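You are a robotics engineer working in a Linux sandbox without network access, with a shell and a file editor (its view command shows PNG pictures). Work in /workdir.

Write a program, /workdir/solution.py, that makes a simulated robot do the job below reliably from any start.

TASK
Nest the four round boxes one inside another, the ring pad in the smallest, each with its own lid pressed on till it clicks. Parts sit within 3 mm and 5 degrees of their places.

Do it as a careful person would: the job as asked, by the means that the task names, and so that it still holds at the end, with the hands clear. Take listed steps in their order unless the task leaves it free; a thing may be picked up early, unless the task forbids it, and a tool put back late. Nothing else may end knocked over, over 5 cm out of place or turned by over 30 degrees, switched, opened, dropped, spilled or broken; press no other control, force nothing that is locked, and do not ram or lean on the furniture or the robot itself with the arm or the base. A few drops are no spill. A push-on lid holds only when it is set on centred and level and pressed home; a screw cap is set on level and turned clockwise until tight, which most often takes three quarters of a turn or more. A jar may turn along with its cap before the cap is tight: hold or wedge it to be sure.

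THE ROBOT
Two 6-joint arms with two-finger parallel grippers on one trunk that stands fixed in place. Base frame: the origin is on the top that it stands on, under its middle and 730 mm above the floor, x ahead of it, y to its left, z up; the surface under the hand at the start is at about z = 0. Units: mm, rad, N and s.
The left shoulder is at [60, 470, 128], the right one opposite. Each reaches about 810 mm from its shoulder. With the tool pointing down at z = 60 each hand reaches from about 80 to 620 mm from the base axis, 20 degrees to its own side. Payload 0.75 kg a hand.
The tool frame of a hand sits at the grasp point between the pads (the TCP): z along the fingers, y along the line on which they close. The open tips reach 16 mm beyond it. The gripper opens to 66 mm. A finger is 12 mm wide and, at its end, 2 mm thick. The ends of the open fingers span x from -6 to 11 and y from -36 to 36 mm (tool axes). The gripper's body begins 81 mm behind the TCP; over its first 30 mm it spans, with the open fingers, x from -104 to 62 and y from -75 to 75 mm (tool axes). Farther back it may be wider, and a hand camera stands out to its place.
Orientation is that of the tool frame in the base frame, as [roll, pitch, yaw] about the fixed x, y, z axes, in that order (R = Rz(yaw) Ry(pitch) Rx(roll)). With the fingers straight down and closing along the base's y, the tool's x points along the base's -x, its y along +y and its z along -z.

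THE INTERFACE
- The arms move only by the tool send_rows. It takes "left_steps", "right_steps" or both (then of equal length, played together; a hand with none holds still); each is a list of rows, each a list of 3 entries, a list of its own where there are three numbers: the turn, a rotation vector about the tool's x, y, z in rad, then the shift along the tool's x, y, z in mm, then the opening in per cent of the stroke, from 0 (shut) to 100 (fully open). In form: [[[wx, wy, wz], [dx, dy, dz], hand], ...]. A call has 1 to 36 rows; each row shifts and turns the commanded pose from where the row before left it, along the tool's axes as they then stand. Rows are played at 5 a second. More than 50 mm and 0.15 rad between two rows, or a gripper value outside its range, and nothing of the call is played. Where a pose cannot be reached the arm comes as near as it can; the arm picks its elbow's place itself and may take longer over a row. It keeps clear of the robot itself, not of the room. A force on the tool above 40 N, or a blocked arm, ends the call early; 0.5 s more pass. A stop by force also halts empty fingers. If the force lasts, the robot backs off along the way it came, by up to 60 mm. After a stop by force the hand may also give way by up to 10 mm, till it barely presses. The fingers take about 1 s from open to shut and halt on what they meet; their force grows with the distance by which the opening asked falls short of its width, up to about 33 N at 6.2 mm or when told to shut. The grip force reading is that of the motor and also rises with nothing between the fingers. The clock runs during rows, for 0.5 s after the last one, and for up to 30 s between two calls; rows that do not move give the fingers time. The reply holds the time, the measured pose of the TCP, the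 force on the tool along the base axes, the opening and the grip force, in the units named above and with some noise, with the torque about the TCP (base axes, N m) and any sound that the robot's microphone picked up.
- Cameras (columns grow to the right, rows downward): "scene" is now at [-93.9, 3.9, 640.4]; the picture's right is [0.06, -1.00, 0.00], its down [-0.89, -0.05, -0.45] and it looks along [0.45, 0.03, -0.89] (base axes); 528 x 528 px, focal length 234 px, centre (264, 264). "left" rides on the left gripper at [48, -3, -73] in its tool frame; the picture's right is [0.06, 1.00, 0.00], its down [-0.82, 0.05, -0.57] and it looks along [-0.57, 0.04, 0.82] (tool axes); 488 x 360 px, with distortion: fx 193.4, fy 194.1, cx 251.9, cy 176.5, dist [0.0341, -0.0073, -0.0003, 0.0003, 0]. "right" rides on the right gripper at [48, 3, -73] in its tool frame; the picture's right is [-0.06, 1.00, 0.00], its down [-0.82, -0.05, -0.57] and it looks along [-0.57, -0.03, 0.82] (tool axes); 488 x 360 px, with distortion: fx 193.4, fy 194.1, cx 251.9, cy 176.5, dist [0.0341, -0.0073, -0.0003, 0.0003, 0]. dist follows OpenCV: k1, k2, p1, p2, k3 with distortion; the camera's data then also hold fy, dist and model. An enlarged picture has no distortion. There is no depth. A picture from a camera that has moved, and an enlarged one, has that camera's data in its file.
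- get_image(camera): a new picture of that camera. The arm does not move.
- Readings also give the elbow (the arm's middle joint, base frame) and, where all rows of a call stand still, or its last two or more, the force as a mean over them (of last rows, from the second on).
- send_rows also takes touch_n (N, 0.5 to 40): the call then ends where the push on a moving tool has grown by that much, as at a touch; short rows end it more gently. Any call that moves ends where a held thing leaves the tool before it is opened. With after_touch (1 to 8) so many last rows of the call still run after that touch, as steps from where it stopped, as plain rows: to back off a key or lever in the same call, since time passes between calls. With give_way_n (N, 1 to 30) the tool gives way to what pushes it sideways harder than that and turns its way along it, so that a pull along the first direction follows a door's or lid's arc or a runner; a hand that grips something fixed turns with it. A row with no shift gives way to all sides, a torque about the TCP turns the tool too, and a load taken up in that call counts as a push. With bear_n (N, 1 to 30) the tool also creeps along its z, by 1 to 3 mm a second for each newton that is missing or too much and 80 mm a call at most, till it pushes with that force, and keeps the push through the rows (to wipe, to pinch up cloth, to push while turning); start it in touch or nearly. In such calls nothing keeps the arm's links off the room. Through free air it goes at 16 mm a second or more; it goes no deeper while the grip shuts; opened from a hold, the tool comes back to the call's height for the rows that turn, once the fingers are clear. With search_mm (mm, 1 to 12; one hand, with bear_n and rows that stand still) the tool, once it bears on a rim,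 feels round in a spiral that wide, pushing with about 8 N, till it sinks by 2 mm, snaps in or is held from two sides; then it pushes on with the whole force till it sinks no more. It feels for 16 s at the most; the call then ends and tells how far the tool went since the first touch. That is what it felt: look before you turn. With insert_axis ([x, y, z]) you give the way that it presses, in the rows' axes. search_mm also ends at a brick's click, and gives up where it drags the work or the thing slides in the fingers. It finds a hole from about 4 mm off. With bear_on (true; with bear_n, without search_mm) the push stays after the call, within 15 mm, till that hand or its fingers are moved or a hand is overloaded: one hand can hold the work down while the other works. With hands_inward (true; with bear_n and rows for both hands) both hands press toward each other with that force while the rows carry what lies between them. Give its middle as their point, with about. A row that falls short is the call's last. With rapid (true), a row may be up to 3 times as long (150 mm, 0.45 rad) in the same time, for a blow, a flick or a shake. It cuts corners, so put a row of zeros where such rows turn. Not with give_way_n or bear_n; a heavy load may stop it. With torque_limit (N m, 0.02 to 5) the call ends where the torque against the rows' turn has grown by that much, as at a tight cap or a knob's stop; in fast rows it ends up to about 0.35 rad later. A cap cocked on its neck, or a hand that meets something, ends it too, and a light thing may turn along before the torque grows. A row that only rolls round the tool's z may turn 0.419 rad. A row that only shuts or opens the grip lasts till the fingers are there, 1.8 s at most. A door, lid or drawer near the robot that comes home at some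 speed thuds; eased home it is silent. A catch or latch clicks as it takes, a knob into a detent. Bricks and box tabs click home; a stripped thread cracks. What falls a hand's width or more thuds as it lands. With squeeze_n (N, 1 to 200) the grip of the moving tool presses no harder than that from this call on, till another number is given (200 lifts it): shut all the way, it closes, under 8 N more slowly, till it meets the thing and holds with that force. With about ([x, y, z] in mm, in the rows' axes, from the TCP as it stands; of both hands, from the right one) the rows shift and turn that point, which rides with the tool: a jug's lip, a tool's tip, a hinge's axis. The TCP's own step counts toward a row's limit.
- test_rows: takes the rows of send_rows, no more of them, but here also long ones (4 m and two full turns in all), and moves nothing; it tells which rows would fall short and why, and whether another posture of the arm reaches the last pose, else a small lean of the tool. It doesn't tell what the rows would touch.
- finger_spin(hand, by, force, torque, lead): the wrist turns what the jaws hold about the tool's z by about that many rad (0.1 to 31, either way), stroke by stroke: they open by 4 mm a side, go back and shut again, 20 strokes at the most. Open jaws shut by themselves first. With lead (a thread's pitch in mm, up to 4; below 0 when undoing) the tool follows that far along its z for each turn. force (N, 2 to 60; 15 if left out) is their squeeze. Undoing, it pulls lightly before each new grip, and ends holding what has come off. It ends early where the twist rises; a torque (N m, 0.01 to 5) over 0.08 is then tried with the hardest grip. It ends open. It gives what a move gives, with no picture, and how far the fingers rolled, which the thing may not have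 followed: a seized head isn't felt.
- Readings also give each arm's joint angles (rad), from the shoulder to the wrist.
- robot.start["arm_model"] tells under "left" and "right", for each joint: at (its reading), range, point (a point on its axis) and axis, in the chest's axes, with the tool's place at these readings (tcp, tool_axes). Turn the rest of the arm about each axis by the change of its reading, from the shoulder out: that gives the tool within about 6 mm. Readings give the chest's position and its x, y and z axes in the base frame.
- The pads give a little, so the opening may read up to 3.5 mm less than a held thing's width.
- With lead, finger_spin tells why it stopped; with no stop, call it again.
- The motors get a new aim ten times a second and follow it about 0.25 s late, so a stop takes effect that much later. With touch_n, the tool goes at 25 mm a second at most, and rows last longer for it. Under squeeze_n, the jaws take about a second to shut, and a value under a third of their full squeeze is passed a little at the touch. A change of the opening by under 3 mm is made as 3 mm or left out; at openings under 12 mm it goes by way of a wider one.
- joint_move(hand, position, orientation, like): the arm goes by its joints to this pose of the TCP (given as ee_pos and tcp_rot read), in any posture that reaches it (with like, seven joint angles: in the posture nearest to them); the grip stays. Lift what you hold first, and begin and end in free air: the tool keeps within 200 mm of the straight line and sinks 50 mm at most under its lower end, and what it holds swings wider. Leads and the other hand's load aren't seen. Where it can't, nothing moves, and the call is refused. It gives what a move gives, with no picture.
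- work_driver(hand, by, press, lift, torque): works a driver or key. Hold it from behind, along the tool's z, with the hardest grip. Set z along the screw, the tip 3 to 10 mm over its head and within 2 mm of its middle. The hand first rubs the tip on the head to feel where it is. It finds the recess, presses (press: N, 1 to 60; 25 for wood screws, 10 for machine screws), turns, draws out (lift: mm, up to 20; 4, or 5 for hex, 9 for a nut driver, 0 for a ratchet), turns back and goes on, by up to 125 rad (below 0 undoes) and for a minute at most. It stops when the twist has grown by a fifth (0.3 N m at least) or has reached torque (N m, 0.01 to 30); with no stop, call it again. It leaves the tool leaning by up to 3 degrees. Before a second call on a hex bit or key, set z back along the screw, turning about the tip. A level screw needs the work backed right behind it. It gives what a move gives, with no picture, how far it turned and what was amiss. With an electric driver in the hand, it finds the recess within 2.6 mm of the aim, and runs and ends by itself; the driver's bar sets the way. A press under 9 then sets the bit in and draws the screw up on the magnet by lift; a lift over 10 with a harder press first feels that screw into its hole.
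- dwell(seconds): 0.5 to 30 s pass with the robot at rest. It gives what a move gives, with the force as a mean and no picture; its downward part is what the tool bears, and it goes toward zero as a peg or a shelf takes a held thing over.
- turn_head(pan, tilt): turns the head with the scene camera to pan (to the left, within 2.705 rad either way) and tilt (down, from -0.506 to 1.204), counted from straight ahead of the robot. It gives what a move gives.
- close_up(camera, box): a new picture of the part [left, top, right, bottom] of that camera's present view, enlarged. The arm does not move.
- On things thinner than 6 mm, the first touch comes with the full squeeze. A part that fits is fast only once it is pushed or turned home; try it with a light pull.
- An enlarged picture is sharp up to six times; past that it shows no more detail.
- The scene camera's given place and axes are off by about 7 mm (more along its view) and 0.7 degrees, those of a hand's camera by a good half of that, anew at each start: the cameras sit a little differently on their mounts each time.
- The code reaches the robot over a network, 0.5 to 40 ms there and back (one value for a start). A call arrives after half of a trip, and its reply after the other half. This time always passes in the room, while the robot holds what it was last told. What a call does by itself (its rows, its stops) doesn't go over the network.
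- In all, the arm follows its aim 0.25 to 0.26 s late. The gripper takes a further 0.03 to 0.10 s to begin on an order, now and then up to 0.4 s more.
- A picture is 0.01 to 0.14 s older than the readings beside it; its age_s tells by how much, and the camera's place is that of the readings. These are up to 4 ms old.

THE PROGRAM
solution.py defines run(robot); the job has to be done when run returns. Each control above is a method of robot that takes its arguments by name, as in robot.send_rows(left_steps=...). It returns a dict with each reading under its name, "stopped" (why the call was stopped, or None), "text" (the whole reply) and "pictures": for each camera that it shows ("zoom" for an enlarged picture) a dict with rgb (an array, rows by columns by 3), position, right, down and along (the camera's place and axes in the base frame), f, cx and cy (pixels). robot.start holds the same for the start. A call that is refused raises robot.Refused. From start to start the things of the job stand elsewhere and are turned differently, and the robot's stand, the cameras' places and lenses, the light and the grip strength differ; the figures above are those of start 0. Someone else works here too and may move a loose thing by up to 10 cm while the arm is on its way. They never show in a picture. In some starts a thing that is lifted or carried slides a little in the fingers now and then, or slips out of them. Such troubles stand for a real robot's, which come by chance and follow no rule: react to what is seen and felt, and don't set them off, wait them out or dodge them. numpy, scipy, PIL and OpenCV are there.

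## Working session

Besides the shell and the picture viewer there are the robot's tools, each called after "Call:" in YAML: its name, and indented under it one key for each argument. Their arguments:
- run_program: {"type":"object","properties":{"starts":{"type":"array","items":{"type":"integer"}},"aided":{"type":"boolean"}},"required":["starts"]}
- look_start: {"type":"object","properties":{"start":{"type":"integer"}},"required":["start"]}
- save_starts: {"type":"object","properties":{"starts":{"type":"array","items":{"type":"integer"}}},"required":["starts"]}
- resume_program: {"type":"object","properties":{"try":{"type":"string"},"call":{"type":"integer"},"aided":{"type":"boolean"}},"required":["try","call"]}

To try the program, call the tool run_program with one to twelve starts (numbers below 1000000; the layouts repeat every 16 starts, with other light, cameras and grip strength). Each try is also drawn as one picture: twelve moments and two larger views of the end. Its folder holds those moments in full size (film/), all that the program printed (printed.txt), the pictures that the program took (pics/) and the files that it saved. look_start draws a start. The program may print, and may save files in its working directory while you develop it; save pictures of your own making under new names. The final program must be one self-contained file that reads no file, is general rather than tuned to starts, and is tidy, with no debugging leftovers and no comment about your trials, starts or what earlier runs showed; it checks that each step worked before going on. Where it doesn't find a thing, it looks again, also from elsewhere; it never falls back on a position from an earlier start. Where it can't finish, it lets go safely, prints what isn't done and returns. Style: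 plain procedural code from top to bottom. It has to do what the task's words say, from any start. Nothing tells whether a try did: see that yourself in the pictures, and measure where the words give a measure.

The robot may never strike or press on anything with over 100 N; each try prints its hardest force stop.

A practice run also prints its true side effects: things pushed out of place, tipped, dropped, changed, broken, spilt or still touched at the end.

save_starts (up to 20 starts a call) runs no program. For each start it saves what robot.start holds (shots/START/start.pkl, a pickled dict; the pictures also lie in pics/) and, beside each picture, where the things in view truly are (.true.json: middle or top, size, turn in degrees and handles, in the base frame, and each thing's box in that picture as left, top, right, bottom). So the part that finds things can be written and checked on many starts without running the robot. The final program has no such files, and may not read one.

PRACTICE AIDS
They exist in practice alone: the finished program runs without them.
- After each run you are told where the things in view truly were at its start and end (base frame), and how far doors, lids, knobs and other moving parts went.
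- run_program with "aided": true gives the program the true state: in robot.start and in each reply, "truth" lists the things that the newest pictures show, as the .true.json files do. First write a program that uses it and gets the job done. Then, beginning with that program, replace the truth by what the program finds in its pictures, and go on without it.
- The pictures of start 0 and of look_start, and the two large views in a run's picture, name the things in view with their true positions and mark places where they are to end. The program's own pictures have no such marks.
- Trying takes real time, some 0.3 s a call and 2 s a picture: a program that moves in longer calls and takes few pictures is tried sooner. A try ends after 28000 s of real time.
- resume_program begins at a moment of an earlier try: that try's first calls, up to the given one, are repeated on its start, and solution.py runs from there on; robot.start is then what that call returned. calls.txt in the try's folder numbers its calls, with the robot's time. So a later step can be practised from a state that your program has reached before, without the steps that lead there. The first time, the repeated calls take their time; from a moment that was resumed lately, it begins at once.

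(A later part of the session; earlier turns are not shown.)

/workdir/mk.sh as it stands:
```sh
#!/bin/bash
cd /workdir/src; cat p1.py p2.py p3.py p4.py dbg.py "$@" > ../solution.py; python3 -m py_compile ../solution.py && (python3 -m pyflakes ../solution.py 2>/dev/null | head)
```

Call:
run_program:
  starts: [934008,934009,934010,934011,934012,934013,934014,934015,934016,934017,934018,934019]
  aided: false

```text
start 934008: the program ran to its end; ended at 565 s after 361 calls; force stops 0; side effects: none; picture: runs/067_start934008/film.png
truly, at the start (base frame, mm): pink round box middle [172.0, -287.0, 44.0], turned 177.0 degrees; yellow round box middle [460.0, 138.0, 34.0], turned -161.0 degrees; purple round box middle [219.0, -97.0, 22.0], turned -28.0 degrees; ring pad middle [230.0, -13.0, 20.0], turned -103.0 degrees; teal round lid middle [278.0, 210.0, 28.0], turned 81.0 degrees; pink round lid middle [334.0, -379.0, 26.0], turned -13.0 degrees; yellow round lid middle [467.0, 262.0, 25.0], turned -69.0 degrees; purple round lid middle [503.0, -159.0, 23.0], turned 27.0 degrees; teal round box middle [345.0, -45.0, 57.0], turned -90.0 degrees; round box board middle [345.0, -45.0, 5.0], turned 90.0 degrees
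truly, at the end (base frame, mm): teal round lid middle [346.0, -45.0, 103.0], turned 70.0 degrees; teal round box middle [346.0, -45.0, 57.0], turned -90.0 degrees; round box board middle [345.0, -45.0, 5.0], turned 90.0 degrees

start 934009: the program ran to its end; ended at 518 s after 346 calls; force stops 0; side effects: none; picture: runs/067_start934009/film.png
truly, at the start (base frame, mm): pink round box middle [204.0, -212.0, 45.0], turned 162.0 degrees; yellow round box middle [486.0, 155.0, 34.0], turned -7.0 degrees; purple round box middle [201.0, -93.0, 22.0], turned -114.0 degrees; ring pad middle [212.0, 9.0, 20.0], turned 126.0 degrees; teal round lid middle [270.0, 321.0, 28.0], turned -61.0 degrees; pink round lid middle [448.0, -273.0, 26.0], turned -54.0 degrees; yellow round lid middle [493.0, 330.0, 21.0], turned -35.0 degrees; purple round lid middle [495.0, -4.0, 23.0], turned -151.0 degrees; teal round box middle [345.0, 5.0, 57.0], turned -90.0 degrees; round box board middle [345.0, 5.0, 5.0], turned 90.0 degrees
truly, at the end (base frame, mm): teal round lid middle [345.0, 6.0, 103.0], turned -85.0 degrees

start 934010: the program ran to its end; ended at 468 s after 317 calls; force stops 0; side effects: none; picture: runs/067_start934010/film.png
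truly, at the start (base frame, mm): pink round box middle [202.0, -271.0, 45.0], turned -104.0 degrees; yellow round box middle [420.0, 203.0, 34.0], turned 169.0 degrees; purple round box middle [160.0, 37.0, 22.0], turned -93.0 degrees; ring pad middle [170.0, 110.0, 20.0], turned -90.0 degrees; teal round lid middle [233.0, 240.0, 28.0], turned -90.0 degrees; pink round lid middle [373.0, -277.0, 26.0], turned -74.0 degrees; yellow round lid middle [403.0, 331.0, 25.0], turned -128.0 degrees; purple round lid middle [413.0, -57.0, 23.0], turned 2.0 degrees; teal round box middle [295.0, 5.0, 57.0], turned -90.0 degrees; round box board middle [295.0, 5.0, 5.0], turned 90.0 degrees
truly, at the end (base frame, mm): teal round lid middle [295.0, 5.0, 103.0], turned -100.0 degrees

start 934011: the program ran to its end; ended at 531 s after 339 calls; force stops 0; side effects: none; picture: runs/067_start934011/film.png
truly, at the start (base frame, mm): pink round box middle [213.0, -243.0, 45.0], turned -172.0 degrees; yellow round box middle [471.0, 153.0, 34.0], turned -4.0 degrees; purple round box middle [201.0, -62.0, 22.0], turned -113.0 degrees; ring pad middle [205.0, 10.0, 20.0], turned 138.0 degrees; teal round lid middle [268.0, 142.0, 28.0], turned -173.0 degrees; pink round lid middle [415.0, -232.0, 26.0], turned 21.0 degrees; yellow round lid middle [432.0, 289.0, 24.0], turned 4.0 degrees; purple round lid middle [497.0, -91.0, 23.0], turned 58.0 degrees; teal round box middle [345.0, -45.0, 57.0], turned -90.0 degrees; round box board middle [345.0, -45.0, 5.0], turned 90.0 degrees
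truly, at the end (base frame, mm): teal round lid middle [345.0, -44.0, 103.0], turned -176.0 degrees; teal round box middle [345.0, -44.0, 57.0], turned -90.0 degrees; round box board middle [345.0, -45.0, 5.0], turned 90.0 degrees

start 934012: the program ran to its end; ended at 580 s after 379 calls; force stops 0; side effects: none; picture: runs/067_start934012/film.png
truly, at the start (base frame, mm): pink round box middle [171.0, -289.0, 45.0], turned -91.0 degrees; yellow round box middle [438.0, 137.0, 34.0], turned -176.0 degrees; purple round box middle [155.0, -62.0, 22.0], turned -47.0 degrees; ring pad middle [170.0, 110.0, 20.0], turned -90.0 degrees; teal round lid middle [220.0, 304.0, 28.0], turned 39.0 degrees; pink round lid middle [430.0, -297.0, 24.0], turned 83.0 degrees; yellow round lid middle [450.0, 303.0, 23.0], turned 23.0 degrees; purple round lid middle [460.0, 38.0, 22.0], turned -144.0 degrees; teal round box middle [295.0, 5.0, 57.0], turned -90.0 degrees; round box board middle [295.0, 5.0, 5.0], turned 90.0 degrees
truly, at the end (base frame, mm): teal round lid middle [296.0, 5.0, 103.0], turned 21.0 degrees
Setback: the pink lid is not where it should be
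Setback: the pink lid is not where it should be
Setback: the pink lid is not where it should be

start 934013: the program ran to its end; ended at 615 s after 371 calls; force stops 0; side effects: none; picture: runs/067_start934013/film.png
truly, at the start (base frame, mm): pink round box middle [248.0, -228.0, 45.0], turned -13.0 degrees; yellow round box middle [384.0, 109.0, 34.0], turned -10.0 degrees; purple round box middle [214.0, -15.0, 22.0], turned 147.0 degrees; ring pad middle [220.0, 60.0, 20.0], turned -90.0 degrees; teal round lid middle [268.0, 269.0, 28.0], turned 11.0 degrees; pink round lid middle [453.0, -368.0, 25.0], turned 51.0 degrees; yellow round lid middle [471.0, 248.0, 25.0], turned -64.0 degrees; purple round lid middle [478.0, -80.0, 23.0], turned 81.0 degrees; teal round box middle [345.0, -45.0, 57.0], turned -90.0 degrees; round box board middle [345.0, -45.0, 5.0], turned 90.0 degrees
truly, at the end (base frame, mm): teal round lid middle [345.0, -44.0, 103.0], turned -6.0 degrees; teal round box middle [345.0, -44.0, 57.0], turned -90.0 degrees
Setback: the yellow box is not where it should be

start 934014: the program ran to its end; ended at 476 s after 326 calls; force stops 0; side effects: none; picture: runs/067_start934014/film.png
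truly, at the start (base frame, mm): pink round box middle [127.0, -276.0, 44.0], turned 149.0 degrees; yellow round box middle [439.0, 66.0, 34.0], turned -23.0 degrees; purple round box middle [183.0, -140.0, 22.0], turned -117.0 degrees; ring pad middle [145.0, -15.0, 20.0], turned -153.0 degrees; teal round lid middle [217.0, 234.0, 28.0], turned -78.0 degrees; pink round lid middle [378.0, -177.0, 26.0], turned 97.0 degrees; yellow round lid middle [435.0, 235.0, 25.0], turned 123.0 degrees; purple round lid middle [260.0, -201.0, 23.0], turned 98.0 degrees; teal round box middle [295.0, 5.0, 57.0], turned -90.0 degrees; round box board middle [295.0, 5.0, 5.0], turned 90.0 degrees
truly, at the end (base frame, mm): teal round lid middle [295.0, 5.0, 103.0], turned -88.0 degrees

start 934015: the program ran to its end; ended at 660 s after 410 calls; force stops 0; side effects: none; picture: runs/067_start934015/film.png
truly, at the start (base frame, mm): pink round box middle [182.0, -294.0, 45.0], turned -43.0 degrees; yellow round box middle [510.0, 117.0, 33.0], turned 24.0 degrees; purple round box middle [216.0, -152.0, 22.0], turned 16.0 degrees; ring pad middle [249.0, 67.0, 20.0], turned 167.0 degrees; teal round lid middle [283.0, 190.0, 28.0], turned -90.0 degrees; pink round lid middle [400.0, -295.0, 26.0], turned -5.0 degrees; yellow round lid middle [445.0, 230.0, 25.0], turned -90.0 degrees; purple round lid middle [480.0, -127.0, 23.0], turned -44.0 degrees; teal round box middle [345.0, -45.0, 57.0], turned -90.0 degrees; round box board middle [345.0, -45.0, 5.0], turned 90.0 degrees
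truly, at the end (base frame, mm): teal round lid middle [345.0, -44.0, 103.0], turned -100.0 degrees; teal round box middle [345.0, -44.0, 57.0], turned -90.0 degrees; round box board middle [345.0, -45.0, 5.0], turned 90.0 degrees
Setback: the purple box is not where it should be
Setback: the purple box is not where it should be

start 934016: the program ran to its end; ended at 509 s after 330 calls; force stops 0; side effects: none; picture: runs/067_start934016/film.png
truly, at the start (base frame, mm): pink round box middle [151.0, -274.0, 45.0], turned 16.0 degrees; yellow round box middle [401.0, 136.0, 34.0], turned -106.0 degrees; purple round box middle [118.0, -97.0, 22.0], turned 144.0 degrees; ring pad middle [100.0, -25.0, 20.0], turned -48.0 degrees; teal round lid middle [177.0, 292.0, 28.0], turned -169.0 degrees; pink round lid middle [354.0, -170.0, 26.0], turned 98.0 degrees; yellow round lid middle [348.0, 330.0, 25.0], turned 98.0 degrees; purple round lid middle [402.0, 10.0, 23.0], turned -98.0 degrees; teal round box middle [245.0, 5.0, 57.0], turned -90.0 degrees; round box board middle [245.0, 5.0, 5.0], turned 90.0 degrees
truly, at the end (base frame, mm): teal round lid middle [245.0, 5.0, 103.0], turned 180.0 degrees
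Setback: the purple lid does not lie as it seemed to

start 934017: the program ran to its end; ended at 538 s after 355 calls; force stops 0; side effects: none; picture: runs/067_start934017/film.png
truly, at the start (base frame, mm): pink round box middle [147.0, -266.0, 45.0], turned -121.0 degrees; yellow round box middle [440.0, 147.0, 34.0], turned 15.0 degrees; purple round box middle [143.0, -8.0, 22.0], turned -97.0 degrees; ring pad middle [169.0, 77.0, 20.0], turned 113.0 degrees; teal round lid middle [223.0, 299.0, 28.0], turned 69.0 degrees; pink round lid middle [393.0, -229.0, 26.0], turned 81.0 degrees; yellow round lid middle [412.0, 284.0, 25.0], turned 29.0 degrees; purple round lid middle [446.0, -8.0, 23.0], turned 94.0 degrees; teal round box middle [295.0, 5.0, 57.0], turned -90.0 degrees; round box board middle [295.0, 5.0, 5.0], turned 90.0 degrees
truly, at the end (base frame, mm): teal round lid middle [295.0, 5.0, 103.0], turned 52.0 degrees

start 934018: the program ran to its end; ended at 569 s after 364 calls; force stops 0; side effects: none; picture: runs/067_start934018/film.png
truly, at the start (base frame, mm): pink round box middle [249.0, -391.0, 43.0], turned 157.0 degrees; yellow round box middle [486.0, 102.0, 34.0], turned 10.0 degrees; purple round box middle [204.0, -128.0, 22.0], turned 159.0 degrees; ring pad middle [237.0, 45.0, 20.0], turned 89.0 degrees; teal round lid middle [289.0, 256.0, 28.0], turned -72.0 degrees; pink round lid middle [484.0, -298.0, 26.0], turned -35.0 degrees; yellow round lid middle [480.0, 264.0, 23.0], turned -47.0 degrees; purple round lid middle [306.0, -182.0, 23.0], turned -19.0 degrees; teal round box middle [345.0, -45.0, 57.0], turned -90.0 degrees; round box board middle [345.0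, -45.0, 5.0], turned 90.0 degrees
truly, at the end (base frame, mm): teal round lid middle [346.0, -45.0, 103.0], turned -89.0 degrees; teal round box middle [346.0, -45.0, 57.0], turned -89.0 degrees

start 934019: the program ran to its end; ended at 475 s after 320 calls; force stops 0; side effects: none; picture: runs/067_start934019/film.png
truly, at the start (base frame, mm): pink round box middle [136.0, -297.0, 45.0], turned 104.0 degrees; yellow round box middle [459.0, 117.0, 33.0], turned 103.0 degrees; purple round box middle [196.0, -159.0, 22.0], turned -119.0 degrees; ring pad middle [183.0, 91.0, 20.0], turned 167.0 degrees; teal round lid middle [233.0, 240.0, 28.0], turned -90.0 degrees; pink round lid middle [400.0, -288.0, 26.0], turned 35.0 degrees; yellow round lid middle [429.0, 346.0, 21.0], turned 129.0 degrees; purple round lid middle [432.0, 8.0, 23.0], turned 28.0 degrees; teal round box middle [295.0, 5.0, 57.0], turned -90.0 degrees; round box board middle [295.0, 5.0, 5.0], turned 90.0 degrees
truly, at the end (base frame, mm): teal round lid middle [294.0, 6.0, 103.0], turned -100.0 degrees
```

```bash
cd /workdir && cat > dev/setbacks.py <<'E'
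"""pictures just before each recovery of runs without a trace"""
import sys,glob,os,cv2,numpy as np
rows=[]
for g in sys.argv[1:]:
    d=glob.glob('/workdir/runs/'+g+'*')[0]
    C=[l.split() for l in open(d+'/calls.txt')]
    fs=sorted((f for f in glob.glob(d+'/pics/*.png') if int(os.path.basename(f).split('_')[0])>0),key=lambda f:int(os.path.basename(f).split('_')[0]))
    ks=[i for i,c in enumerate(C) if c[3] in('close_up','get_image')];assert len(ks)==len(fs)
    jm=[i for i,c in enumerate(C) if c[3]=='joint_move' and float(c[1])>30 and i<len(C)-6]
    first=[i for i in jm if not any(0<i-j<=3 for j in jm)]
    for i in first:
        prev=[(k,f) for k,f in zip(ks,fs) if k<i][-4:];row=[]
        for k,f in prev:
            im=cv2.resize(cv2.imread(f),(366,270));cv2.putText(im,'%s call %s %ss'%(d[-6:],C[k][0],C[k][1]),(4,16),0,.5,(0,255,255),1);row.append(im)
        rows.append(np.hstack(row))
cv2.imwrite('/tmp/m.png',np.vstack(rows));print(len(rows))
E
python3 dev/setbacks.py 067_start934012 067_start934015
```

```text
5
```

View /tmp/m.png

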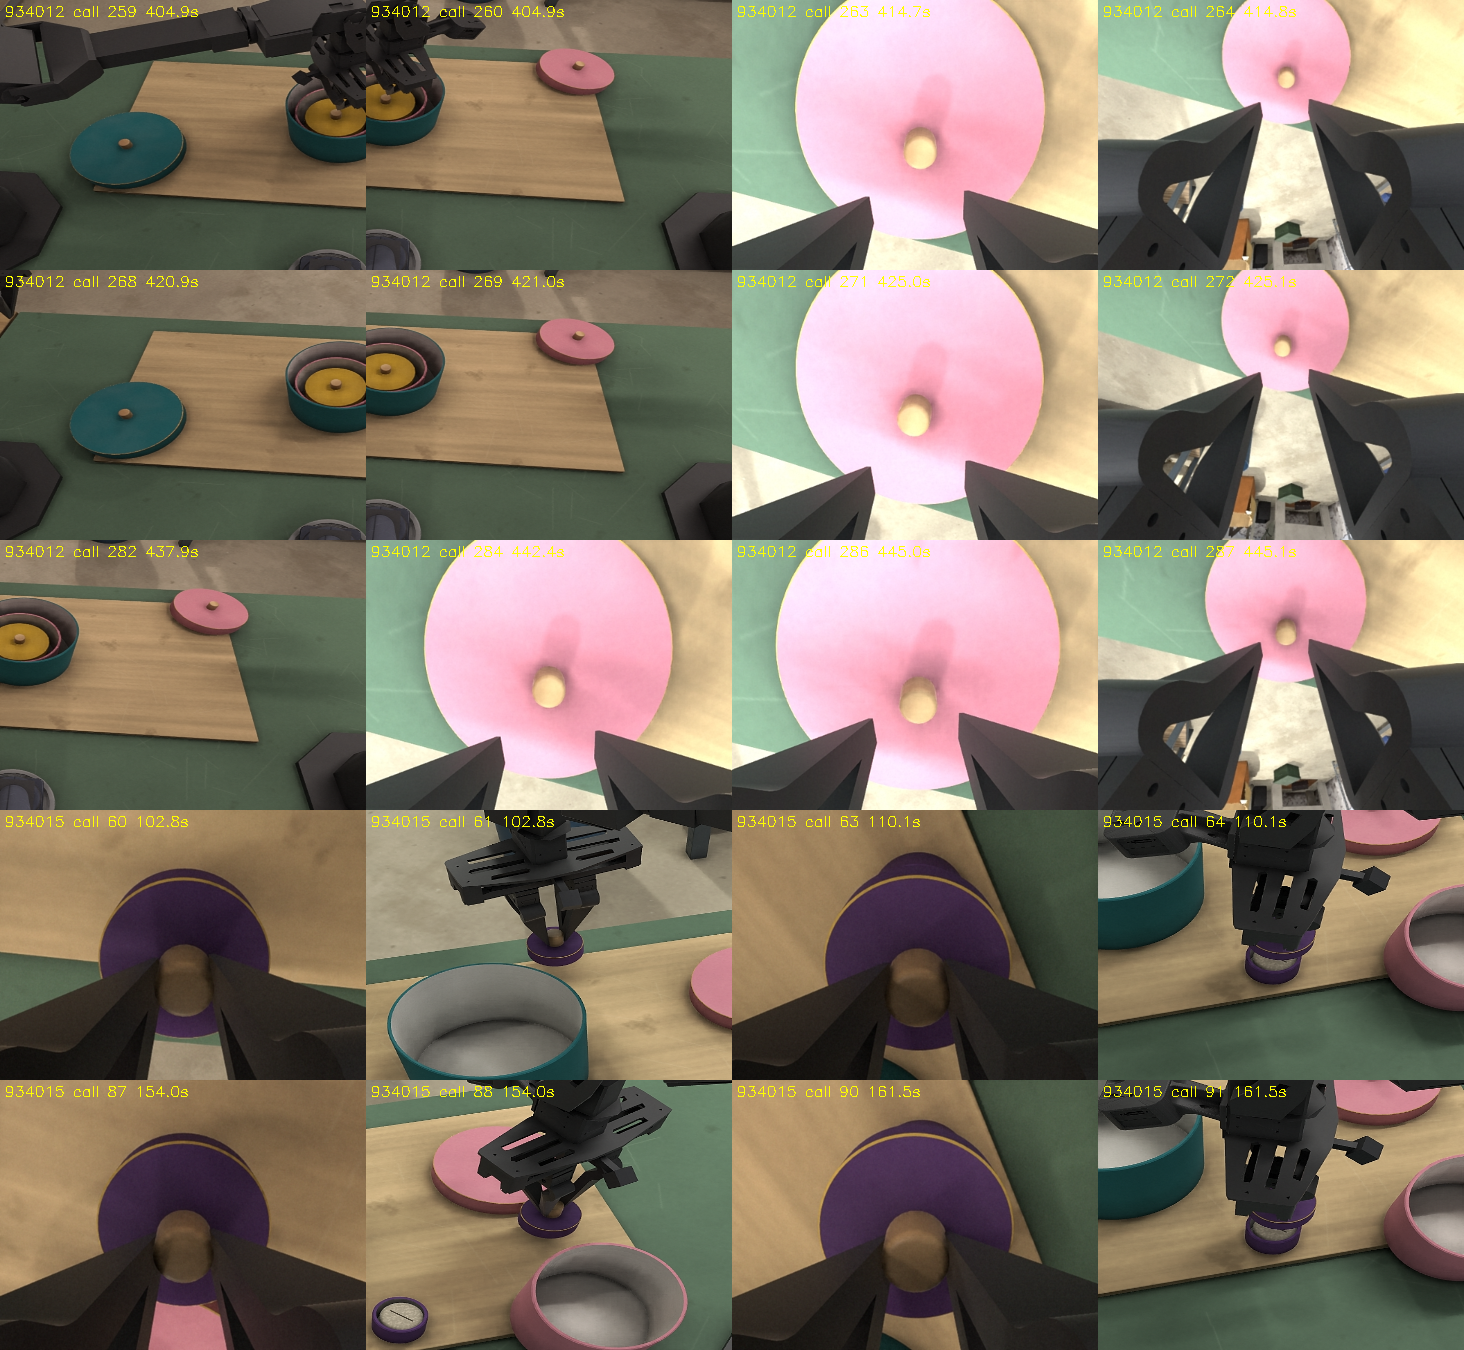

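```bash
cd /workdir && ./mk.sh 2>/dev/null; echo built
```

```text
built
```

Call:
run_program:
  starts: [934012,934015]
  aided: true

```text
start 934012: the program ran to its end; ended at 490 s after 322 calls; force stops 0; side effects: none; picture: runs/068_start934012/film.png
truly, at the start (base frame, mm): pink round box middle [171.0, -289.0, 45.0], turned -91.0 degrees; yellow round box middle [438.0, 137.0, 34.0], turned -176.0 degrees; purple round box middle [155.0, -62.0, 22.0], turned -47.0 degrees; ring pad middle [170.0, 110.0, 20.0], turned -90.0 degrees; teal round lid middle [220.0, 304.0, 28.0], turned 39.0 degrees; pink round lid middle [430.0, -297.0, 24.0], turned 83.0 degrees; yellow round lid middle [450.0, 303.0, 23.0], turned 23.0 degrees; purple round lid middle [460.0, 38.0, 22.0], turned -144.0 degrees; teal round box middle [295.0, 5.0, 57.0], turned -90.0 degrees; round box board middle [295.0, 5.0, 5.0], turned 90.0 degrees
truly, at the end (base frame, mm): pink round box middle [292.0, 11.0, 48.0], turned -117.0 degrees; teal round lid middle [220.0, 304.0, 28.0], turned 39.0 degrees; pink round lid middle [430.0, -297.0, 24.0], turned 83.0 degrees; yellow round lid middle [292.0, 11.0, 66.0], turned -17.0 degrees
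Setback: the pink lid is not where it should be
Setback: the pink lid is not where it should be
Setback: the pink lid is not where it should be
Setback: the pink lid is not where it should be
Setback: the pink lid is not where it should be
Setback: the pink lid is not where it should be
Setback: the pink lid is not where it should be
Not done: the lid on the pink box
Not done: the pink box in the middle of the teal one
Not done: the lid on the teal box

start 934015: the program ran to its end; ended at 636 s after 393 calls; force stops 0; side effects: none; picture: runs/068_start934015/film.png
truly, at the start (base frame, mm): pink round box middle [182.0, -294.0, 45.0], turned -43.0 degrees; yellow round box middle [510.0, 117.0, 33.0], turned 24.0 degrees; purple round box middle [216.0, -152.0, 22.0], turned 16.0 degrees; ring pad middle [249.0, 67.0, 20.0], turned 167.0 degrees; teal round lid middle [283.0, 190.0, 28.0], turned -90.0 degrees; pink round lid middle [400.0, -295.0, 26.0], turned -5.0 degrees; yellow round lid middle [445.0, 230.0, 25.0], turned -90.0 degrees; purple round lid middle [480.0, -127.0, 23.0], turned -44.0 degrees; teal round box middle [345.0, -45.0, 57.0], turned -90.0 degrees; round box board middle [345.0, -45.0, 5.0], turned 90.0 degrees
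truly, at the end (base frame, mm): teal round lid middle [345.0, -44.0, 103.0], turned -100.0 degrees; teal round box middle [345.0, -44.0, 57.0], turned -90.0 degrees; round box board middle [345.0, -45.0, 5.0], turned 90.0 degrees
Setback: the grey pad is not where it should be
Setback: the purple box is not where it should be
```

```bash
cd /workdir && cp final_065.py solution.py; for s in 934012 934015; do echo == $s; grep -v "   move\|CHECKP\|    way\|    cand\|   dz" runs/068_start$s/trace.txt | grep -B4 "TROUBLE" | cut -c1-150; done
```

```text
== 934012
  413    fit right f193 pil:3/43
  413    fit right f193 pil:2/48
  413    fit right f193 pil:0/43
  413    fit right f193 pil:2/50
  413 TROUBLE the pink lid is not where it should be
--
  424    fit right f193 pil:5/78
  424    fit right f193 pil:5/52
  424    fit right f193 pil:2/45
  424    fit right f193 pil:4/79
  424 TROUBLE the pink lid is not where it should be
--
  435    fit right f193 pil:5/50
  435    fit right f193 pil:5/67
  435    fit right f193 pil:6/67
  435    fit right f193 pil:7/66
  435 TROUBLE the pink lid is not where it should be
--
  445    fit right f193 pil:29/75
  445    fit right f193 pil:0/75
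  445    fit right f193 pil:0/75
  445    fit right f193 pil:0/75
  445 TROUBLE the pink lid is not where it should be
--
  459    fit right f193 pil:3/15
  459    fit right f193 pil:4/15
  459    fit right f193 pil:4/52
  459    fit right f193 pil:3/21
  459 TROUBLE the pink lid is not where it should be
--
  470    fit right f193 pil:4/51
  470    fit right f193 pil:6/68
  470    fit right f193 pil:6/69
  470    fit right f193 pil:6/69
  470 TROUBLE the pink lid is not where it should be
--
  481    fit right f193 pil:4/54
  481    fit right f193 pil:5/71
  481    fit right f193 pil:6/69
  481    fit right f193 pil:5/76
  481 TROUBLE the pink lid is not where it should be
== 934015
   42    fit right f193 grp:25/135
   42    fit right f193 grp:37/126
   42    fit right f193 grp:33/117
   42    fit right f193 grp:38/77
   42 TROUBLE the grey pad is not where it should be
--
  137    fit right f476 teb:33/33 pib:112/113 pub:6/145 pil:28/35 pul:82/120
  137    fit right f476 teb:33/33 pib:112/113 pil:28/35 pul:83/120
  137    purple lid 83/120 [ 217.8  -148.27   70.58] axis [-3. -1.] held [-0.05 -0.14 16.7 ] [-7.  1.]
  137    purple box 6/145 [ 216.69 -149.12    9.  ] axis [ 0. -0.]
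  137 TROUBLE the purple box is not where it should be
```

```bash
cd /workdir; md5sum solution.py final_065.py; ls; wc -l src/*.py; diff -rq src src_065; cat dev/replay.py
```

```text
0dac54bca35ed39bb9792ce34d6ebba2  solution.py
0dac54bca35ed39bb9792ce34d6ebba2  final_065.py
__pycache__
chk.sh
dev
final_030.py
final_035.py
final_046.py
final_061.py
final_065.py
m.png
mk.sh
mont.py
pics
runs
shots
solution.py
src
src_017
src_019
src_025
src_027
src_030
src_032
src_034
src_045
src_061
src_065
start0
sum.sh
tab.py
tr.sh
   39 src/dbg.py
  721 src/p1.py
  235 src/p2.py
  206 src/p3.py
  449 src/p4.py
   29 src/x1.py
   20 src/x10.py
   26 src/x2.py
   31 src/x3.py
   15 src/x4.py
   29 src/x5.py
   28 src/x6.py
   10 src/x7.py
   17 src/x8.py
   19 src/x9.py
 1874 total
"""replay.py RUN t0 t1 [own] : rerun a try's program on its logged replies and draw the fits between two times"""
from off import *
d=glob.glob('/workdir/runs/'+sys.argv[1]+'*')[0];t0,t1=float(sys.argv[2]),float(sys.argv[3])
src=open('/workdir/solution.py' if 'own' in sys.argv else d+'/solution.py').read()
S=types.ModuleType('S');open('/tmp/S.py','w').write(src);exec(compile(src,'/tmp/S.py','exec'),S.__dict__)
L=loadlog(d);k=[0]
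class Done(BaseException): pass
def call(name):
    def f(**kw):
        k[0]+=1
        if k[0]>=len(L) or L[k[0]]['r'].get('time',0)>t1+.5: raise Done
        e=L[k[0]];assert e['call']==name,(k[0],name,e['call'])
        r=dict(e['r']);r['pictures']={c:pic(d,k[0],c) for c in e['r']['pictures']} if name in('get_image','close_up') else {}
        return r
    return f
robot=types.SimpleNamespace(start=start_of(d,L),Refused=KeyError,**{n:call(n) for n in ('send_rows','test_rows','get_image','close_up','joint_move','dwell','turn_head')})
ims=[]
def draw(world,views,parts,found,step):
    if S.CLOCK[0]>=t0-.5:
        for v in views:
            im=overlay(S,world,v,found,step,k=1.3 if v.eye.name!='scene' else .9);cv2.putText(im,'%.0f'%S.CLOCK[0],(5,20),0,.6,(0,255,255),2)
            c=np.zeros((476,636,3),np.uint8);c[:im.shape[0],:im.shape[1]]=im[:476,:636];ims.append(c)
S.DRAW[0]=draw;S.save_logs=lambda r:None;S.checkpoint=lambda w,n:None
os.chdir('/tmp')
try: S.run(robot)
except Done: pass
except AssertionError as e: print("diverged",e)
print('\n'.join(l[:200] for l in S.TRACE if float(l[:5])>=t0-.5 and 'move' not in l))
ims=ims[:6]
while len(ims)%2: ims.append(ims[0]*0)
cv2.imwrite('/tmp/m.png',np.vstack([np.hstack(ims[i:i+2]) for i in range(0,len(ims),2)]))
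```

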